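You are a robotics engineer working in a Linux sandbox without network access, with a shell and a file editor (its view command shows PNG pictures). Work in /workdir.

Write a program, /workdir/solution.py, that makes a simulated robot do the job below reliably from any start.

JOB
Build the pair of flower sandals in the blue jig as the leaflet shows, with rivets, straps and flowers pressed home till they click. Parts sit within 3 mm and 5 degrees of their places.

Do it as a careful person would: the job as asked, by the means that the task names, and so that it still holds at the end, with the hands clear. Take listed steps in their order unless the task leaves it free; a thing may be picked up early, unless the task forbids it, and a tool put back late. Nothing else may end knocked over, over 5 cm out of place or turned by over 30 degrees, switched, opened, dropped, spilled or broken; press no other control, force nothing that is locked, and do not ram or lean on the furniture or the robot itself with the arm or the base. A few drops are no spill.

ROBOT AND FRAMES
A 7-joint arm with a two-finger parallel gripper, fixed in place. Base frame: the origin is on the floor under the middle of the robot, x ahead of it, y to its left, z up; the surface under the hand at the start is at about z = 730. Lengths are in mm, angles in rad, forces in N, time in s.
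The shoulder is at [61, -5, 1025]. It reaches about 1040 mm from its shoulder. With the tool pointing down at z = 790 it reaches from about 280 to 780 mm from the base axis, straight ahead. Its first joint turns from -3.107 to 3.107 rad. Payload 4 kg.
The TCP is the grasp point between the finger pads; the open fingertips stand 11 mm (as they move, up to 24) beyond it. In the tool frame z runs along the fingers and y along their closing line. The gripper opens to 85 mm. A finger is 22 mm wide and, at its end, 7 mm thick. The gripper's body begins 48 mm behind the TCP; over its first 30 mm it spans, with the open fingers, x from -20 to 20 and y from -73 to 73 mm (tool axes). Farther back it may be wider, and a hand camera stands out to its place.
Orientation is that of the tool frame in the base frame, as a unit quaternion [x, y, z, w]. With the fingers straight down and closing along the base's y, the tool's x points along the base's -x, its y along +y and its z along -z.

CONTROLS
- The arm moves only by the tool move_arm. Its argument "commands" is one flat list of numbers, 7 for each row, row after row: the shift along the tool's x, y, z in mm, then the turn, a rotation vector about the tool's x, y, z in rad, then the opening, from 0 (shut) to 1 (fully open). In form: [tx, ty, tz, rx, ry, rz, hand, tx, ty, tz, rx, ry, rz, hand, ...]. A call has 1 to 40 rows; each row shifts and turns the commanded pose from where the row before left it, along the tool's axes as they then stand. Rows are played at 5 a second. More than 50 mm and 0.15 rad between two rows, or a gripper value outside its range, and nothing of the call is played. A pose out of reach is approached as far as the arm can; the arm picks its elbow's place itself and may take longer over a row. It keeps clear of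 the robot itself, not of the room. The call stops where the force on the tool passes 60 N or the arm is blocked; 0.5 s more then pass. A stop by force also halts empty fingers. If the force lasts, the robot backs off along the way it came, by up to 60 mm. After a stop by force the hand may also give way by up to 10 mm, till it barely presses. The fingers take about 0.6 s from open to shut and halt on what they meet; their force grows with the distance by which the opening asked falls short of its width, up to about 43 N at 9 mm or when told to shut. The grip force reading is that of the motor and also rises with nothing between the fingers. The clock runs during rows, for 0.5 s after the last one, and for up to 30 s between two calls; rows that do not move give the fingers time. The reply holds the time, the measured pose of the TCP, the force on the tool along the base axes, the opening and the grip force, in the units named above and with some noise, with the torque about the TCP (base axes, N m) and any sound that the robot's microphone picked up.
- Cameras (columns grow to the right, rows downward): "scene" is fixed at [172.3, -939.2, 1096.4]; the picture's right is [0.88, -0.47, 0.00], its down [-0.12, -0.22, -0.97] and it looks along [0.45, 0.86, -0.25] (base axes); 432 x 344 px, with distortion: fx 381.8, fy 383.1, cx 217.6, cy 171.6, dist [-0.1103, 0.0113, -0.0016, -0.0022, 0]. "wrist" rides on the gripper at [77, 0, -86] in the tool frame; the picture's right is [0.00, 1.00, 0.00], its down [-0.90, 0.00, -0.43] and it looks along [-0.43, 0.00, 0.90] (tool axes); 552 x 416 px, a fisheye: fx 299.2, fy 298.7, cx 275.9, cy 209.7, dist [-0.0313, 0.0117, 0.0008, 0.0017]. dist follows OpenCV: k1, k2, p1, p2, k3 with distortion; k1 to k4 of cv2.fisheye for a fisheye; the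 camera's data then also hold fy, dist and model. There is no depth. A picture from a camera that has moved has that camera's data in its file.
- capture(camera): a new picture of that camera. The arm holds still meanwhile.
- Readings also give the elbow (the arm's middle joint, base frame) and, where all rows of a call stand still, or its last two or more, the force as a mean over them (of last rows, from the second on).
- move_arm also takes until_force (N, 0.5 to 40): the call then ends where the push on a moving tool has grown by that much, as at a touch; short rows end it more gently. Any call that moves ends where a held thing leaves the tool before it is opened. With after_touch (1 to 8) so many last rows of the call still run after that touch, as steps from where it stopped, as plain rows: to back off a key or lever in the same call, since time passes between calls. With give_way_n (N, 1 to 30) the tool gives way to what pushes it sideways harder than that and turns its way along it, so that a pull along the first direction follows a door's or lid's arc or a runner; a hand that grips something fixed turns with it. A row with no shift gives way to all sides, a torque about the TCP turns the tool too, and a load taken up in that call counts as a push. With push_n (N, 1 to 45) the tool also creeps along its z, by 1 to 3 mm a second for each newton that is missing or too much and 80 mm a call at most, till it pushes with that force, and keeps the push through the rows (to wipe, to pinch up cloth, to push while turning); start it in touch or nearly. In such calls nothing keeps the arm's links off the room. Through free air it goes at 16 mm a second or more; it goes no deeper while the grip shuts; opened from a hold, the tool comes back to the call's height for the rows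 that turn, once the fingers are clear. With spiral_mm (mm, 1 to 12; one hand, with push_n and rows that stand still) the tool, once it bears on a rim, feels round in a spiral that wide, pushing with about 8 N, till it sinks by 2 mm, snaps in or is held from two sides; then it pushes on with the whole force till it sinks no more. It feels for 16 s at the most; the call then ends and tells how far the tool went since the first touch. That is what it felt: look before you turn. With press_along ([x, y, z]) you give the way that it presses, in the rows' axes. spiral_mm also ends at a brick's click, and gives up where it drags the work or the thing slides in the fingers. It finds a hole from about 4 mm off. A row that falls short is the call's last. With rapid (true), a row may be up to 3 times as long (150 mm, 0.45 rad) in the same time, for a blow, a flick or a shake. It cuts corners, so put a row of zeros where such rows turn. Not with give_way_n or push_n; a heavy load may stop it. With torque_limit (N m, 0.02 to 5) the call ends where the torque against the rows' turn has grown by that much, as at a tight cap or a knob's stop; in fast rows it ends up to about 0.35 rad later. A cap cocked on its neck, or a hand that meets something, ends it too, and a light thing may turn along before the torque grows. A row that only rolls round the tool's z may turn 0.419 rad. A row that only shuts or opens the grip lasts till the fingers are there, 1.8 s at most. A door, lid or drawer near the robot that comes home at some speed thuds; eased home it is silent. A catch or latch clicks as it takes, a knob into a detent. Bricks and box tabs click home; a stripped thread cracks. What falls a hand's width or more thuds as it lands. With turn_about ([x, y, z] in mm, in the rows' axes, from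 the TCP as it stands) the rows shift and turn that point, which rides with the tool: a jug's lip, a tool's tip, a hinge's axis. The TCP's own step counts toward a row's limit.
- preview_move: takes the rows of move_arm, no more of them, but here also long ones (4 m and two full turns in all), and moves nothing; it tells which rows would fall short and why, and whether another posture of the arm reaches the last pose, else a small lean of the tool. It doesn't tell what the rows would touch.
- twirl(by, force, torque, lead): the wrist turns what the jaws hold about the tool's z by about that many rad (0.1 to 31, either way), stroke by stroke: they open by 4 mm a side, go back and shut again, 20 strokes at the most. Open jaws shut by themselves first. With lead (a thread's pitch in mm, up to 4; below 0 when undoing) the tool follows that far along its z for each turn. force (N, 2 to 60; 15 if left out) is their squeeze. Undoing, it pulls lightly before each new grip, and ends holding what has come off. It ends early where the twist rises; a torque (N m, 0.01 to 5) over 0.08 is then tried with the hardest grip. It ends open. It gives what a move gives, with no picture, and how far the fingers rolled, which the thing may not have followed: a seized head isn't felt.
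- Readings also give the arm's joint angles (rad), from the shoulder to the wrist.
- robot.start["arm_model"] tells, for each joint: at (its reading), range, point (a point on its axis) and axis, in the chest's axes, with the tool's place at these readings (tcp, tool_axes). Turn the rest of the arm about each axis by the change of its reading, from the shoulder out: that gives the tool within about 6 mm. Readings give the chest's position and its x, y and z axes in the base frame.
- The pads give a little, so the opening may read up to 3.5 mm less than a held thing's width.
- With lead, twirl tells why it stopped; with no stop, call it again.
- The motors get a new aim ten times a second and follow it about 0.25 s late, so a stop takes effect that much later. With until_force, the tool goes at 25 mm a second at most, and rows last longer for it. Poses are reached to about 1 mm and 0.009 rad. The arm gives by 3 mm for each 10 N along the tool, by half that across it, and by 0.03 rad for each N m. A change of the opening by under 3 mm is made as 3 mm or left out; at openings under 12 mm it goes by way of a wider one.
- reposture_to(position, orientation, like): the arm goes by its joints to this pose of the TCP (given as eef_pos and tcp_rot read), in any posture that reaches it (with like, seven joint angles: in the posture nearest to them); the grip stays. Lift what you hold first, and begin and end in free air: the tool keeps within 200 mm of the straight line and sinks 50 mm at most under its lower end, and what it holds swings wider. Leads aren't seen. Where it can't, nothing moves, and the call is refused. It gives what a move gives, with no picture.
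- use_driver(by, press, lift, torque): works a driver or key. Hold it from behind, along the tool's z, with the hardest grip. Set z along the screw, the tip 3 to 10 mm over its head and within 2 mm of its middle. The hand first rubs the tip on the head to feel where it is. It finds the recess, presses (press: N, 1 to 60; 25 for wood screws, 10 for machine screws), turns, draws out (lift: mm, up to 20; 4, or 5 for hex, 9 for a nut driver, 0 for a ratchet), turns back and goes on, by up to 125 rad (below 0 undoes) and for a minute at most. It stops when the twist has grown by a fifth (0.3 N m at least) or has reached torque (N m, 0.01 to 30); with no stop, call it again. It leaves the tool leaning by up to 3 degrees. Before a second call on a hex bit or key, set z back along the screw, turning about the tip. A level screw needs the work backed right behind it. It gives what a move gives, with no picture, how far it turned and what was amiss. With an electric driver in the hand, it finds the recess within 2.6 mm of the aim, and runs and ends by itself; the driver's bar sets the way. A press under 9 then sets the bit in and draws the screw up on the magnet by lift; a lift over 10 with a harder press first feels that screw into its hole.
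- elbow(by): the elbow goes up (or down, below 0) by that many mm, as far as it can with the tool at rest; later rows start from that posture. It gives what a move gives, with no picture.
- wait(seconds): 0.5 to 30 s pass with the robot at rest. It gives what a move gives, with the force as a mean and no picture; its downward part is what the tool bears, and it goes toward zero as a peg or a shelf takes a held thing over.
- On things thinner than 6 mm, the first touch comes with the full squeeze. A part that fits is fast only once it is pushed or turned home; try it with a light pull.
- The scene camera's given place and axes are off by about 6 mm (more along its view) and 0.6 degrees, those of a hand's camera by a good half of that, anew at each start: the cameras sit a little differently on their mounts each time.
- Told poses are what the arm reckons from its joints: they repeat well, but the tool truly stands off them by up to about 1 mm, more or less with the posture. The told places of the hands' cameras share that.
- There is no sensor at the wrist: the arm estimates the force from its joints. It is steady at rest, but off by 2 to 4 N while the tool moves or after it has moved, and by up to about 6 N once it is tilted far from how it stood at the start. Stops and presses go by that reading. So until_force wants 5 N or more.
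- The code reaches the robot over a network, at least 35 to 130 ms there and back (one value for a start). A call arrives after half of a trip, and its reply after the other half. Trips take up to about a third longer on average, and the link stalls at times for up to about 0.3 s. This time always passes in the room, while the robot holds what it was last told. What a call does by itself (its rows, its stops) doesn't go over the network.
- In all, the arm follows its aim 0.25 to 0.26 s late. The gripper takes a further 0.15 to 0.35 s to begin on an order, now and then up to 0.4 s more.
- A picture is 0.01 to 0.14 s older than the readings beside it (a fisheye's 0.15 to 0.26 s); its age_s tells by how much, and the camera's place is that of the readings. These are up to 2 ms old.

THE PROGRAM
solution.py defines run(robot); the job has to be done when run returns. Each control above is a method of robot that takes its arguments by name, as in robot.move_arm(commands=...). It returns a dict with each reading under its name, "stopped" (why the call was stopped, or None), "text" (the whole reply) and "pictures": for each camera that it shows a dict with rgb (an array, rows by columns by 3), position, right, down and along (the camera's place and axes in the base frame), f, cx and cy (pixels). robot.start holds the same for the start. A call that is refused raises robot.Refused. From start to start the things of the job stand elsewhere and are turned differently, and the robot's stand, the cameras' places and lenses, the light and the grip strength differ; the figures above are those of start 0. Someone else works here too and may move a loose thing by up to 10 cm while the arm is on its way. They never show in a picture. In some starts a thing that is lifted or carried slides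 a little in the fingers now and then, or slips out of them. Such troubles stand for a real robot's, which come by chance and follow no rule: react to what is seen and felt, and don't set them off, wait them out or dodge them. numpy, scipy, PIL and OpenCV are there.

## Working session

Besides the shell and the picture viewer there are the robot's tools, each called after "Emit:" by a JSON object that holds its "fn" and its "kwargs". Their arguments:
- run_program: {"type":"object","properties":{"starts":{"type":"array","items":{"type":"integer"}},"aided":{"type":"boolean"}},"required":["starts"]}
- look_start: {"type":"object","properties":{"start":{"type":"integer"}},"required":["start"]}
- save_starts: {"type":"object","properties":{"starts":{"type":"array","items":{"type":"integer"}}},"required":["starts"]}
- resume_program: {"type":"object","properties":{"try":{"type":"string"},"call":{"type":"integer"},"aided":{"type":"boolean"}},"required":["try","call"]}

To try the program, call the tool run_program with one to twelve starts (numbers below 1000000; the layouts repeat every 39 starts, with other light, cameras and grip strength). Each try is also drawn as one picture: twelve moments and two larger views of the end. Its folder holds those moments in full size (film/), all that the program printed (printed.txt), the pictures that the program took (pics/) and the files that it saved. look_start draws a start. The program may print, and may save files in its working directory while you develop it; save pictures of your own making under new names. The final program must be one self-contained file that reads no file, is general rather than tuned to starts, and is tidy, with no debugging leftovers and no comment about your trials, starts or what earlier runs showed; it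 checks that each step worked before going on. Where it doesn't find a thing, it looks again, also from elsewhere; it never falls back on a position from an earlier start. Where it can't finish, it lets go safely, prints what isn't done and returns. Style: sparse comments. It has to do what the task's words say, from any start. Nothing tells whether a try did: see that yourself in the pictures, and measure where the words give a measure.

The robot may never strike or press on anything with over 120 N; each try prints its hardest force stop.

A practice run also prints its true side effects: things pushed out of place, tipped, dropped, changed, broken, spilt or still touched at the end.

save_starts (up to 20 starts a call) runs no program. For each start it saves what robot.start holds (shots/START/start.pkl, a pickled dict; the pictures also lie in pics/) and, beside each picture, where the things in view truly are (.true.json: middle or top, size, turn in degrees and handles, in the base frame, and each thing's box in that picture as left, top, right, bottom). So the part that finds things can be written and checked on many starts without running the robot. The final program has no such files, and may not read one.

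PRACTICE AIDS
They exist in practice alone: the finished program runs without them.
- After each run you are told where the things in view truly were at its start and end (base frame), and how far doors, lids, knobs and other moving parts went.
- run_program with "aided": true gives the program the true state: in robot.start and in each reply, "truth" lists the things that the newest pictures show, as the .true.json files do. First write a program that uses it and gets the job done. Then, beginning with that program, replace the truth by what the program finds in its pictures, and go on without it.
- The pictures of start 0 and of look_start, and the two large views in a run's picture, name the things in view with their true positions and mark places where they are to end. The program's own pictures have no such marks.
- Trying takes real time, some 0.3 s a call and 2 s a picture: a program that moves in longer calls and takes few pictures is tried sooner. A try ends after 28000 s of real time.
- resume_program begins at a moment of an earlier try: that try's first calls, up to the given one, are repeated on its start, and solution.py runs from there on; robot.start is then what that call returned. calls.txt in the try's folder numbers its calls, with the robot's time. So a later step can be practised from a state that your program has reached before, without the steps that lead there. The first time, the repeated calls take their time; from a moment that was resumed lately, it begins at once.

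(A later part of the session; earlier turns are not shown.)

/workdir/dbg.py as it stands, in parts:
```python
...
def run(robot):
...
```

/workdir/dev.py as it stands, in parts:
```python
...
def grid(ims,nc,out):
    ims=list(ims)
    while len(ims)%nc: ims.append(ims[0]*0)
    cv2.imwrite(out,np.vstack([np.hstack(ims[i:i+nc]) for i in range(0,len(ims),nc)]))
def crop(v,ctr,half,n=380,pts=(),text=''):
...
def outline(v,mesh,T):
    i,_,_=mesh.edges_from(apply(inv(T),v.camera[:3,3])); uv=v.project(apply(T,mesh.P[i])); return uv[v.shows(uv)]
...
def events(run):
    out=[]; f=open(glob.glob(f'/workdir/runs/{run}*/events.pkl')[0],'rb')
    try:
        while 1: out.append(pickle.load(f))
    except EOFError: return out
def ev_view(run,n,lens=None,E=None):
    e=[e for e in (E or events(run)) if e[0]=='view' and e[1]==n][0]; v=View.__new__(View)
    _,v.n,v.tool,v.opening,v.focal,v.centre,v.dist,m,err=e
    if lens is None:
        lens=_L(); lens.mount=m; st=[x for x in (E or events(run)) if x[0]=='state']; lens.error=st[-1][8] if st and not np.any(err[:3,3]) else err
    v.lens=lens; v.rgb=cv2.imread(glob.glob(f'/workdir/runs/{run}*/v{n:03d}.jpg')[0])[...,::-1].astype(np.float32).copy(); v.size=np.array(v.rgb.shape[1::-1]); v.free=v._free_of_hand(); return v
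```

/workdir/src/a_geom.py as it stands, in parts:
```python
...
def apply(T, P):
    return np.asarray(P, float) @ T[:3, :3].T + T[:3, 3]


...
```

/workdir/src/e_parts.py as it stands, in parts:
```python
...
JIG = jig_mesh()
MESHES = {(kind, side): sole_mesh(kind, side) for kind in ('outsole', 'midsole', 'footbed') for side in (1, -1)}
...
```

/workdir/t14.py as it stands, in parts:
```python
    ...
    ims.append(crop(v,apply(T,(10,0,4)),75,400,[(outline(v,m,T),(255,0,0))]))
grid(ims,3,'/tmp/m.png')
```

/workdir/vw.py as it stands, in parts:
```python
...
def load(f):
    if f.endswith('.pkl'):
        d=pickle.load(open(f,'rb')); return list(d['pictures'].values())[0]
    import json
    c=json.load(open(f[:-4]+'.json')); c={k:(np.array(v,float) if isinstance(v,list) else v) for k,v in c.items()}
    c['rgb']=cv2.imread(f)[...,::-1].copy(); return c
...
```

```bash
cd /workdir; sed -n '5,$p' runs/014_start2/log.txt | cut -c1-210
```

```text
  60 c45 == STEP left outsole q [-0.2  0.4  0.   1.8 -0.   0.8  0. ] wall 66
  60 c45  pick ('outsole', 1) final [569.7 176.5 762.6] yaw -0 pitch 0 w48 g8 -> [554.9  53.9 775.6] yaw -0 pitch 0
  76 c51   refit v16 ('outsole', 1) 0.85 [581.6 175.1 739.4] y-0.3 t0.0 moved [-0.3 -0.  -0.3] [-0.8  0.2  0.1]
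  79 c53   lower f6 left -0.8  F[ 0.  -0.6 -0.2] xy[0.4 0.4] w64.8
  80 c54   grip 37.6 of 48.5 f13 off [-1.3  0.5  0.9] [-0.1 -0.4  0.2]
  84 c58   held v17 True ['0.68', '0.69'] share 0.95 [-0.1 -0.6  2.5] [ 0.5 -2.4  3.5] loose [-0.1 -0.6  2.5] [ 0.5 -2.4  3.5]
  84 c58   work v17 0.74/0.74 [-0.4  0.5  0.2] [ 0.1 -0.1  0. ]
  90 c65   settle [-0.4  0.3 -0.4] [ 0.1 -0.3 -0. ]
  91 c66   lower f6 left 0.4  F[1.3 0.6 1.2] xy[-0.3  0.3] w38.0
  94 c70   work v18 0.73/0.87 [-0.  -0.1  0.2] [ 0.  -0.2 -0. ]
  94 c70   seated False 0.74/1.00 [0.1 0.4 2.6] [ 0.9 -0.4  1.9]
  95 c72   work v19 0.76/0.87 [ 0.  -0.   0.2] [ 0.  -0.2  0. ]
  95 c72   seated True 0.76/1.00 [0.1 0.4 2.5] [ 0.9 -0.4  1.9]
  99 c75   settle [ 0.1  0.5 -0.2] [ 0.1 -0.2  0. ]
 102 c76   lower f12 left 17.8 STOP F[ 0.4 -0.6  3. ] xy[-0.1  0.5] w0.0
 103 c77   press 12 height -1.2 snapped False
 105 c80   work v20 0.74/0.83 [0.3 0.1 0.2] [ 0.  -0.2 -0. ]
 105 c80   seated True 0.78/1.00 [-0.4 -0.6  0.4] [-0.7  0.5 -0.8]
 105 c80 == STEP right outsole q [ 0.1  0.7 -0.   1.6  0.   0.8 -0.1] wall 122
 105 c80  pick ('outsole', -1) final [ 570.8 -166.3  761.3] yaw -0 pitch -0 w49 g8 -> [554.2 -42.4 775.7] yaw -0 pitch 0
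 112 c86   refit v22 ('outsole', -1) 0.81 [ 581.7 -164.4  739.7] y-0.4 t0.0 moved [-1.  -0.3  1.2] [-1.6 -0.3 -0.1]
 115 c88   lower f6 left 0.3  F[ 2.  -0.3  0.1] xy[-0.3 -0.3] w64.8
 116 c89   grip 37.6 of 48.9 f13 off [-0.1 -0.6  1.5] [ 0.2 -0.2  0.2]
 120 c93   held v23 True ['0.72', '0.73'] share 0.97 [ 1. -0.  2.] [-0.2 -1.5 -3.9] loose [ 1. -0.  2.] [-0.2 -1.5 -3.9]
 120 c93   work v23 0.74/0.66 [ 0.4 -0.5 -0.2] [-0.  -0.2 -0. ]
 125 c99   settle [ 0.2 -0.4  0. ] [-0.1 -0.1  0. ]
 126 c100   lower f6 left -0.4  F[0.7 0.4 1.1] xy[ 0.2 -0.4] w37.2
 130 c104   work v24 0.71/0.83 [-0.   0.   0.1] [-0.1 -0.2 -0. ]
 130 c104   seated False 0.75/1.00 [ 0.1 -0.   2.3] [ 0.1  0.3 -1.4]
 131 c106   work v25 0.69/0.83 [0.1 0.1 0. ] [-0.  -0.2 -0. ]
 131 c106   seated True 0.70/1.00 [ 0.1 -0.   2.5] [ 0.4  0.6 -1.4]
 135 c109   settle [0.3 0.  0.1] [-0.1 -0.2  0. ]
 137 c110   lower f12 left 17.8 STOP F[-0.5 -0.3  3. ] xy[-0.1  0.3] w0.0
 139 c111   press 12 height -1.2 snapped False
 142 c114   work v26 0.71/0.77 [ 0.2 -0.   0.1] [-0.1 -0.2  0. ]
 142 c114   seated True 0.75/1.00 [-0.2  0.3  0.8] [0.2 1.  0.5]
 142 c114 == STEP left midsole q [-0.1  0.7 -0.   1.6  0.   0.8  0. ] wall 174
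 142 c114  pick ('midsole', 1) final [569.3 276.1 760.6] yaw -0 pitch 0 w49 g8 -> [555.2  53.6 782.2] yaw 1 pitch 0
 149 c120   refit v28 ('midsole', 1) 0.81 [581.6 274.9 738.8] y-0.2 t0.0 moved [ 0.1  0.1 -0.4] [-1.1  0.3  0.1]
 152 c122   lower f6 left -1.2  F[ 0.9  0.3 -0.1] xy[ 1.  -0.6] w65.6
 155 c124   grip 41.6 of 49.0 f20 off [-1.1  0.9  1. ] [-0.  -0.2 -0.1]
 159 c128   held v29 True ['0.37', '0.47', '0.47', '0.48', '0.63', '0.63', '0.46'] share 0.94 [-2.6 -0.2  6.8] [ 2.5 -5.3  3. ] loose [-2.6 -0.2  6.8] [ 2.5 -5.3  3. ]
 159 c128   work v29 0.72/0.63 [-0.9  0.3  0.2] [ 0.2 -0.1  0.1] 0.73/0.22 [0.  0.3 0. ] [-0.   0.   0.2]
 164 c134   settle [-0.5  0.   0. ] [ 0.2  0.2 -0.2]
 167 c135   lower f6 left 12.9 STOP F[ 0.7 -1.   1.6] xy[-0.5 -0.1] w41.6
 169 c136   lower f11 left 6.8 STOP F[ 0.6 -0.3  3.6] xy[0.2 1. ] w41.2
 172 c140   work v30 0.67/0.73 [-0.2  0.1  0.4] [ 0.2 -0.2 -0. ] 0.12/0.17 [-0.1  0.1  0. ] [-0.   0.  -0.2]
 172 c140   seated False 0.35/0.94 [ 2.1  1.1 -0.7] [ 0.9  2.2 -1.1]
 173 c142   work v31 0.67/0.73 [ 0.  -0.   0.3] [ 0.2 -0.2 -0. ] 0.11/0.17 [-0.  0.  0.] [-0.   0.  -0.1]
 173 c142   seated False 0.35/0.94 [ 2.1  1.1 -0.6] [ 0.7  2.3 -1. ]
 173 c142  TROUBLE the part is not on its seat [570.  52. 765.]
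 185 c153 stock v32 ('midsole', 1) gone [] new ["('midsole', 1) [570.  58. 781.] t38 0.59"] missing []
 196 c162 stock v35 ('midsole', 1) gone [] new [] missing []
 196 c162   refit v37 ('midsole', 1) 0.54 [567.5  54.3 780.4] y0.4 t40.9 moved [ 0.6 -1.6  2.8] [-3.1  3.1  0.7]
 196 c162  pick ('midsole', 1) rough [571.7  51.4 802.8] yaw -10 pitch -0 w30 g4 -> [569.8 204.8 773.2] yaw -10 pitch -1
 205 c168   refit v39 ('midsole', 1) 0.56 [567.5  55.  780.6] y0.4 t40.5 moved [0.  0.6 0.2] [ 0.3 -1.4 -0. ]
 208 c170   lower f6 left -1.3  F[0.2 0.5 1.2] xy[ 0.2 -0.1] w44.0
 210 c172   grip 22.0 of 30.1 f17 off [-1.5 -1.1  6.1] [-0.2  0.2  0.1]
 211 c173  TROUBLE the part left the fingers [572.  52. 793.]
 223 c184 stock v40 ('midsole', 1) gone [] new ["('midsole', 1) [570.  51. 763.] t5 0.51"] missing []
 223 c184  pick ('midsole', 1) final [593.5  49.7 779.8] yaw -1 pitch -1 w61 g8 -> [593.2  52.6 782.9] yaw 1 pitch 0
 229 c190   refit v44 ('midsole', 1) NOT SEEN
 229 c190  TROUBLE the part is not where it was [570.  51. 763.]
 242 c201 stock v45 ('midsole', 1) gone [] new [] missing [('midsole', 1)]
 272 c226 stock v48 ('midsole', 1) gone [] new ["('midsole', 1) [570.  50. 763.] t7 0.49"] missing []
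 272 c226  pick ('midsole', 1) final [555.3  49.6 783.5] yaw -2 pitch -13 w49 g8 -> [555.5  53.6 785.6] yaw 1 pitch -15
 280 c232   refit v57 ('midsole', 1) 0.52 [568.1  51.4 762.4] y-3.1 t0.0 moved [1.5 0.9 3.2] [-6.3  1.9  0.3]
 283 c234   lower f6 left 0.3  F[ 1.1 -0.6 -0.6] xy[ 0.4 -0.4] w64.4
 285 c235   grip 47.6 of 48.6 f30 off [-0.5  0.6  1.7] [-0.   0.3  0.2]
 289 c239   held v58 True ['0.41', '0.58', '0.57', '0.43', '0.65', '0.39', '0.40'] share 0.94 [-4.7 -0.1  6.8] [ 0.1 -1.2 -1.2] loose [-4.7 -0.1  6.8] [ 0.1 -1.2 -1.2]
 289 c239   work v58 0.73/0.59 [0.4 0.1 0.1] [ 0.1 -0.3  0.2] 0.72/0.32 [ 0.4 -1.1 -0.1] [ 0.  -0.  -0.1]
 291 c241   settle [-0.1 -0.2  0.5] [-0.   0.2 -0.3]
 293 c242   lower f6 left 14.9 STOP F[ 1.8 -1.2  3.3] xy[0.7 0.1] w47.6
 294 c243   lower f11 left 14.3 STOP F[ 1.3 -0.4  2.6] xy[0.7 0.1] w47.6
 297 c247   work v59 0.59/0.84 [0.2 0.  0.5] [ 0.2 -0.1 -0.3] 0.28/0.25 [-0.6 -0.3  0. ] [-0.   0.  -0.2]
 297 c247   seated False 0.44/0.95 [ 1.   0.5 10. ] [-2.5  2.3 -0.7]
 298 c249   work v60 0.60/0.84 [0.  0.  0.3] [ 0.2 -0.1  0. ] 0.29/0.28 [-0.3 -0.4  0. ] [-0.  -0.  -0.3]
 298 c249   seated False 0.42/0.95 [1.1 0.6 9.7] [-2.7  2.  -0.9]
 298 c249  TROUBLE the part is not on its seat [571.  51. 765.]
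 311 c260 stock v61 ('midsole', 1) gone [] new ["('midsole', 1) [577.  56. 773.] t12 0.50"] missing []
 311 c260  pick ('midsole', 1) final [546.5  57.3 787. ] yaw -4 pitch 10 w48 g8 -> [543.2  52.  783.9] yaw 0 pitch 0
 317 c266   refit v65 ('midsole', 1) 0.63 [572.1  52.1 779.7] y1.7 t5.1 moved [-2.2 -4.9 10.9] [-9.6 13.8  5.4]
 317 c266   REPLAN
```

```bash
cd /workdir && grep -n -E "STEP|TROUBLE|press|seated|!|REPLAN|PUT|stock" runs/014_start3/log.txt | tail -n +2 | cut -c1-170
```

```text
5:  62 c45 == STEP left outsole q [ 0.1  0.6  0.4  1.5 -0.3  0.9  0.2] wall 75
15:  99 c70   seated True 0.74/1.00 [-0.1 -0.1  1.1] [-0.3  1.5  1.1]
16:  99 c70 == STEP right outsole q [ 0.3  0.9  0.3  1.2 -0.3  1.   0.1] wall 117
26: 125 c93   seated False 0.76/1.00 [ 0.1 -0.   2.5] [-0.   0.6 -1.5]
28: 126 c95   seated True 0.77/1.00 [ 0.1 -0.   2.4] [ 0.   0.6 -1.5]
31: 135 c102   press 12 height -0.9 snapped False
33: 137 c105   seated True 0.77/1.00 [-0.1  0.3  0.8] [0.  1.  0.7]
34: 137 c105 == STEP left midsole q [ 0.2  0.9  0.3  1.2 -0.3  1.1  0.1] wall 171
45: 164 c126   seated False 0.68/0.93 [-0.4  0.5  8.1] [-1.9 -4.   2. ]
47: 165 c128   seated False 0.69/0.93 [-0.5  0.5  8.1] [-2.1 -3.9  1.9]
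48: 165 c128  TROUBLE the part is not on its seat [670. 103. 765.]
49: 176 c139 stock v30 ('midsole', 1) gone [] new ["('midsole', 1) [670. 107. 769.] t4 0.50"] missing []
52: 182 c145   REPLAN
63: 206 c168   seated True 0.61/0.87 [ 0.4  0.2 -0.7] [-1.  -0.2 -1.3]
64: 206 c168 == STEP right midsole q [ 0.3  1.   0.3  1.  -0.2  1.2 -0. ] wall 279
75: 235 c192   seated True 0.71/0.94 [ 0.9  0.4 -0.6] [ 1.9 -1.6 -0.6]
76: 235 c192 == STEP left footbed q [ 0.1  0.8  0.2  1.4 -0.3  0.9  0.2] wall 332
86: 260 c212   seated True 0.78/0.98 [-0.5  0.3  0. ] [-0.2 -0.2 -0.1]
87: 260 c212 == STEP right footbed q [ 0.3  0.9  0.2  1.3 -0.2  1.   0. ] wall 364
98: 297 c237   seated True 0.76/0.97 [ 0.2 -0.6  0.3] [-0.1  0.1  0.4]
99: 297 c237 == STEP left cushion q [ 0.1  1.   0.2  1.  -0.2  1.2  0.1] wall 426
109: 319 c256   seated True 0.69/0.91 [0.8 0.  0. ] [ 0.1 -1.1 -0. ]
110: 319 c256 == STEP right cushion q [ 0.3  0.8  0.2  1.3 -0.2  1.  -0.1] wall 476
120: 340 c275   seated True 0.65/0.91 [-0.4  0.5  0.5] [-0.4 -1.2 -0. ]
121: 340 c275 == STEP left rivet q [ 0.1  0.8  0.2  1.3 -0.2  1.   0.1] wall 511
131: 366 c296   seated True 0.85/1.00 [ 0.3 -0.2  2.2] [-0.   0.2 -0. ]
133: 370 c300       ! move_arm ['heard: snap']
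135: 373 c301   press 40 height -0.6 snapped True
136: 373 c301 == STEP right rivet q [ 0.2  0.8  0.1  1.3 -0.1  1.  -0.1] wall 556
150: 400 c326   seated True 0.53/1.00 [ 0.2 -0.5  0.2] [ 0.  -0.9  0. ]
153: 409 c333   press 40 height 2.1 snapped False
156: 417 c340   press 50 height 1.8 snapped False
157: 417 c340  TROUBLE the part did not go home [632.  10. 785.]
158: 430 c351 stock v68 ('rivet', 0) gone [] new ["('rivet', 0) [643.   8. 785.] t1 0.61"] missing []
165: 444 c364  PUT BACK
176: 475 c387   seated True 0.69/1.00 [0.2 0.3 2. ] [0.1 1.5 0. ]
178: 478 c391       ! move_arm ['heard: snap']
180: 481 c392   press 40 height -0.2 snapped True
181: 481 c392 == STEP left rivet q [-0.   0.8 -0.1  1.3  0.   1.  -0.1] wall 771
191: 505 c413   seated True 0.60/1.00 [-0.1  0.1  0.8] [-0.3 -1.4  0.1]
193: 509 c418       ! move_arm ['heard: snap']
195: 512 c419   press 40 height -0.6 snapped True
196: 512 c419 == STEP right rivet q [ 0.1  1.  -0.1  0.9  0.1  1.2 -0.2] wall 830
206: 534 c439   seated True 0.65/1.00 [-0.2  0.4  1.1] [-0.1 -1.1  0.1]
208: 538 c443       ! move_arm ['heard: snap']
210: 541 c444   press 40 height -0.0 snapped True
211: 541 c444 == STEP left heel strap q [-0.   1.  -0.1  0.9  0.   1.2 -0. ] wall 885
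227: 593 c482   seated True 0.68/0.89 [0.3 0.3 1.4] [-0.2 -0.2  0.2]
229: 598 c487       ! move_arm ['heard: snap']
231: 601 c488   press 40 height -1.0 snapped True
232: 601 c488 == STEP right heel strap q [ 0.3  0.8  0.2  1.3 -0.2  1.1 -0.1] wall 986
248: 656 c528   seated True 0.75/0.89 [0.6 0.2 1.6] [-0.3  0.1  0.2]
250: 662 c534       ! move_arm ['heard: snap']
252: 665 c535   press 40 height -1.5 snapped True
253: 665 c535 == STEP left instep strap q [ 0.1  0.8  0.2  1.3 -0.1  1.1  0.1] wall 1087
258: 696 c549       ! reposture_to []
270: 741 c581   seated True 0.67/0.88 [0.6 0.1 3.1] [-0.3  1.4 -0. ]
273: 750 c588   press 40 height 0.6 snapped False
276: 757 c594   press 50 height 0.5 snapped False
277: 757 c594  TROUBLE the part did not go home [665. 106. 792.]
278: 768 c605 stock v107 ('instep strap', 0) gone [] new ["('instep strap', 0) [666. 105. 794.] t1 0.51"] missing []
288: 800 c626   seated True 0.69/0.89 [ 0.4 -0.1  2.7] [0.1 0.8 0.5]
291: 808 c632   press 40 height 0.6 snapped False
294: 813 c637       ! move_arm ['heard: pop']
295: 814 c638       ! move_arm ['heard: snap, snap']
296: 815 c638   press 50 height -0.0 snapped True
297: 815 c638 == STEP right instep strap q [ 0.1  0.9 -0.3  1.1  0.2  1.2 -0.3] wall 1353
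313: 872 c680   seated True 0.68/0.88 [1.1 0.5 3.9] [-0.6 -0.2 -0.2]
316: 881 c687   press 40 height 0.8 snapped False
319: 886 c692       ! move_arm ['heard: snap']
320: 888 c693   press 50 height 0.6 snapped True
321: 888 c693 == STEP left toe strap q [-0.1  0.9 -0.1  1.1  0.1  1.2 -0.1] wall 1484
337: 941 c733   seated True 0.79/0.88 [-0.3  0.1  1.7] [0.1 0.2 0.4]
339: 947 c739       ! move_arm ['heard: snap']
341: 950 c740   press 40 height -3.3 snapped True
344: 956 c745   press 50 height -0.5 snapped True
345: 956 c745 == STEP right toe strap q [ 0.2  1.   0.   0.9 -0.   1.3 -0.2] wall 1606
361:1020 c787   seated True 0.64/0.89 [ 0.5 -0.6  2.3] [-0.3 -0.2  0. ]
364:1029 c794   press 40 height -2.7 snapped False
366:1032 c798       ! move_arm ['heard: snap']
368:1035 c799   press 50 height -3.2 snapped True
369:1035 c799  TROUBLE the part did not go home [700.  11. 788.]
370:1048 c810 stock v135 ('toe strap', 0) gone [] new [] missing [('toe strap', 0)]
371:1078 c834 stock v138 ('toe strap', 0) gone [] new [] missing [('toe strap', 0)]
372:1118 c858 stock v146 ('toe strap', 0) gone [] new [] missing [('toe strap', 0)]
373:1158 c882 stock v154 ('toe strap', 0) gone [] new [] missing [('toe strap', 0)]
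374:1158 c883       ! move_arm ['out of reach, approached as far as the arm can: row 5 (row 5: joint 6 at its end (1 is at the shoulder); short by 12.0 mm and 0.0 rad)']
```

```bash
cd /workdir && cat > sv.py <<'E'
# python3 sv.py size ncols run:n[,n..][:half] ...   overlays of the logged fits
from dev import *
ims=[]; size=int(sys.argv[1])
COL={'held':(255,0,0),'jig':(0,255,0),'below':(0,0,255),'seated':(255,0,255),'refit':(255,0,0),'stock':(255,0,0)}
for a in sys.argv[3:]:
    run,ns,*half=a.split(':'); run=run.replace('_','_start')+'/'; run=run[:-1]; E=pickle_events=None
    d=glob.glob(f'/workdir/runs/{run}')[0]; E=[]; f=open(d+'/events.pkl','rb')
    try:
        while 1: E.append(pickle.load(f))
    except EOFError: pass
    for n in map(int,ns.split(',')):
        v=ev_view(run,n,None,E); F=[e for e in E if e[0]=='fit' and n in e[4]]; F=[e for e in F if e[1] not in ('jig','below')]+[e for e in F if e[1] in ('jig','below')]
        pts=[(outline(v,MESHES[e[2]] if e[2] else JIG,e[3])[::1+(e[1] in ('jig','below'))],COL[e[1]]) for e in F if not os.environ.get('BARE')]
        if F: m=MESHES[F[0][2]] if F[0][2] else JIG; ctr=apply(F[0][3],m.centre); h=m.radius*1.15+10
        else: ctr=apply(v.camera,(0,0,200)); h=130
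        ims.append(crop(v,ctr,float(half[0]) if half else h,size,pts,f'{run[4:]} v{n} '+(f'{F[0][1]} {F[0][5]:.2f}' if F else '')))
grid(ims,int(sys.argv[2]),'/tmp/m.png')
E
sed -i "s#glob.glob(f'/workdir/runs/{run}\*/events.pkl')\[0\]#sorted(glob.glob(f'/workdir/runs/{run}*/events.pkl'),key=len)[0]#; s#glob.glob(f'/workdir/runs/{run}\*/v{n:03d}.jpg')\[0\]#sorted(glob.glob(f'/workdir/runs/{run}*/v{n:03d}.jpg'),key=len)[0]#" dev.py
python3 sv.py 400 3 014_2:29,30,44,58,59 014_3:28,29 014_7:27,28; sed -n 34,46p runs/014_start3/log.txt | cut -c1-200;  grep -A32 "STEP right midsole" runs/014_start7/log.txt | cut -c1-200
```

```text
 137 c105 == STEP left midsole q [ 0.2  0.9  0.3  1.2 -0.3  1.1  0.1] wall 171
 137 c105  pick ('midsole', 1) final [669.8 327.2 760.7] yaw -0 pitch 0 w49 g8 -> [655.3 103.7 783.4] yaw 1 pitch 0
 145 c111   refit v26 ('midsole', 1) 0.84 [681.8 325.3 738.5] y0.0 t0.0 moved [-0.   0.4  0.5] [1.5 0.  0.1]
 148 c113   lower f6 left -0.3  F[-1.   1.6  0.1] xy[0.7 0.4] w65.3
 150 c114   grip 42.9 of 49.0 f18 off [-1.6  0.3  1.2] [-0.1 -0.1 -0.2]
 154 c118   held v27 True ['0.48', '0.55', '0.55', '0.47', '0.64', '0.64', '0.49'] share 0.94 [-1.7 -0.2  7.3] [ 2.9 -6.4  2.9] loose [-1.7 -0.2  7.3] [ 2.9 -6.4  2.9]
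 154 c118   work v27 0.76/0.62 [-0.5  0.3  0.5] [ 0.  -0.   0.1] 0.33/0.12 [-0.2  0.3  0. ] [-0.  -0.   0.1]
 156 c120   settle [-0.  -0.2 -0.3] [ 0.   0.2 -0.1]
 159 c121   lower f6 left 7.5 STOP F[-2.1  1.5  0.3] xy[-0.5  0.1] w48.6
 161 c122   lower f11 left 5.1 STOP F[-2.5  1.2  1.9] xy[0.5 0.4] w48.6
 164 c126   work v28 0.67/0.72 [0.1 0.3 0. ] [-0.  -0.1 -0.1] 0.32/0.18 [ 0.3  0.3 -0.1] [-0.   0.  -0.1]
 164 c126   seated False 0.68/0.93 [-0.4  0.5  8.1] [-1.9 -4.   2. ]
 165 c128   work v29 0.67/0.73 [0.  0.  0.1] [-0.1 -0.1 -0. ] 0.32/0.18 [ 0.2  0.2 -0.1] [-0.  -0.  -0.1]
 180 c142 == STEP right midsole q [ 0.5  1.   0.2  0.9 -0.2  1.2 -0.3] wall 230
 180 c142  pick ('midsole', -1) final [669.9 -67.5 760.1] yaw -0 pitch -0 w49 g8 -> [654.  156.6 783.7] yaw -1 pitch 0
 187 c148   refit v35 ('midsole', -1) 0.83 [681.7 -65.6 738.5] y-0.4 t0.1 moved [-0.2  0.5  1.3] [ 0.6 -0.1 -0.1]
 190 c150   lower f6 left -0.8  F[-0.1  0.1 -0.5] xy[1.5 0.3] w64.4
 192 c151   grip 42.8 of 48.6 f15 off [-1.4  0.2  0.3] [-0.   0.1  0.4]
 196 c155   held v36 True ['0.44', '0.45', '0.45', '0.43', '0.57', '0.45', '0.47'] share 0.93 [-2.5 -1.3  7. ] [-2.7 -3.8 -1.3] loose [-2.5 -1.3  7. ] [-2.7 -3.8 -1.3]
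 196 c155   work v36 0.69/0.55 [ 0.7 -0.3 -0.3] [-0.3  0.   0.1] 0.73/0.17 [-0.1 -0.1  0. ] [-0. -0. -0.]
 200 c160   settle [-0.4  0.2  0. ] [-0.1  0.3  0.3]
 203 c161   lower f6 left 8.3 STOP F[-1.9  0.4  2.2] xy[ 0.1 -0.1] w42.1
 205 c162   lower f11 left 6.7 STOP F[-0.8 -0.7  1. ] xy[-0.3 -0.4] w42.1
 208 c166   work v37 0.68/0.65 [-0.5 -0.2  0.1] [-0.4 -0.1 -0.1] 0.23/0.18 [ 0.1 -0.  -0. ] [0.  0.  0.2]
 208 c166   seated False 0.44/0.94 [2.6 0.4 2.9] [0.8 2.2 1.5]
 209 c168   work v38 0.68/0.66 [0.  0.  0.1] [-0.4 -0.1 -0. ] 0.22/0.18 [0.1 0.  0. ] [-0.   0.   0.1]
 209 c168   seated False 0.43/0.94 [2.5 0.4 3.1] [0.1 2.3 1.5]
 209 c168  TROUBLE the part is not on its seat [670. 158. 765.]
 220 c179 stock v39 ('midsole', -1) gone [] new ["('midsole', -1) [671. 155. 780.] t28 0.54"] missing []
 231 c188 stock v42 ('midsole', -1) gone [] new [] missing []
 231 c188   refit v44 ('midsole', -1) 0.59 [667.3 155.9 779.6] y0.3 t39.7 moved [ 0.1 -1.2  3.3] [11.9  0.4 -0.1]
 231 c188  pick ('midsole', -1) rough [666.4 163.3 811.7] yaw 10 pitch 15 w20 g4 -> [664.8 -24.9 773.4] yaw 15 pitch 11
 239 c194   refit v46 ('midsole', -1) 0.55 [667.2 156.2 780. ] y-0.0 t40.7 moved [-0.2  0.4  0.4] [ 1.   1.3 -0.4]
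 242 c196   lower f6 left -1.4  F[-2.9  3.   0.3] xy[-0.1  0.4] w33.1
 244 c197   grip 18.4 of 19.6 f26 off [-1.5  0.3  2.8] [ 0.4  0.  -0.2]
 246 c198  TROUBLE the part left the fingers [674. 161. 807.]
 258 c209 stock v47 ('midsole', -1) gone [] new ["('midsole', -1) [670. 158. 763.] t2 0.54"] missing []
 258 c209  pick ('midsole', -1) final [639.6 157.3 782.3] yaw -0 pitch -2 w48 g8 -> [638.3 157.5 783.5] yaw -1 pitch 0
 264 c215   refit v51 ('midsole', -1) NOT SEEN
 264 c215  TROUBLE the part is not where it was [670. 158. 763.]
 275 c226 stock v52 ('midsole', -1) gone [] new ["('midsole', -1) [670. 158. 763.] t4 0.55"] missing []
 275 c226  pick ('midsole', -1) final [654.6 155.  782.3] yaw -1 pitch 12 w49 g8 -> [653.3 155.9 783.9] yaw -1 pitch 15
 281 c232   refit v56 ('midsole', -1) NOT SEEN
 281 c232  TROUBLE the part is not where it was [670. 158. 763.]
 292 c243 stock v57 ('midsole', -1) gone [] new [] missing [('midsole', -1)]
 322 c267 stock v60 ('midsole', -1) gone [] new ["('midsole', -1) [ 634. -252.  751.] t3 0.51"] missing []
```

View /tmp/m.png

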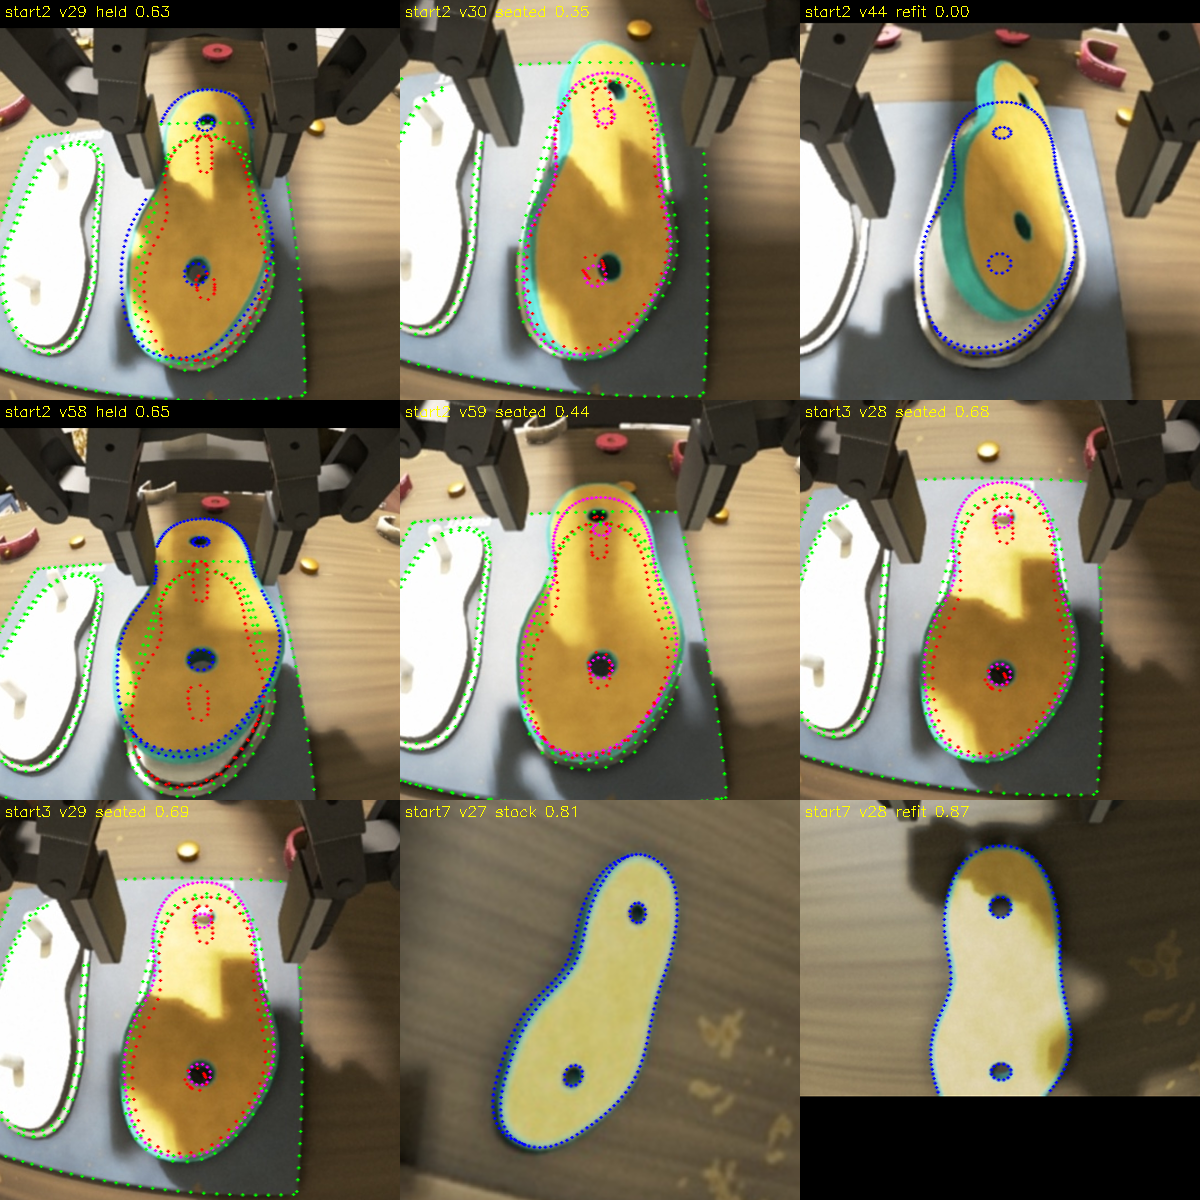

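```bash
cd /workdir && wc -l src/*.py && ls runs
```

```text
   97 src/a_geom.py
  129 src/b_mesh.py
   96 src/c_view.py
  171 src/d_fit.py
  143 src/e_parts.py
  157 src/f_arm.py
  122 src/g_table.py
  150 src/h_see.py
  240 src/i_plan.py
  126 src/j_pilot.py
  381 src/k_job.py
 1812 total
002_start1
003_start1
004_start1
005_start1
006_start1
007_start1
008_start1
009_start1
010_start0
010_start2
010_start3
010_start4
011_start10
011_start11
011_start12
011_start13
011_start14
011_start15
011_start16
011_start5
011_start6
011_start7
011_start8
011_start9
012_start2
013_start2
014_start2
014_start3
014_start5
014_start7
```

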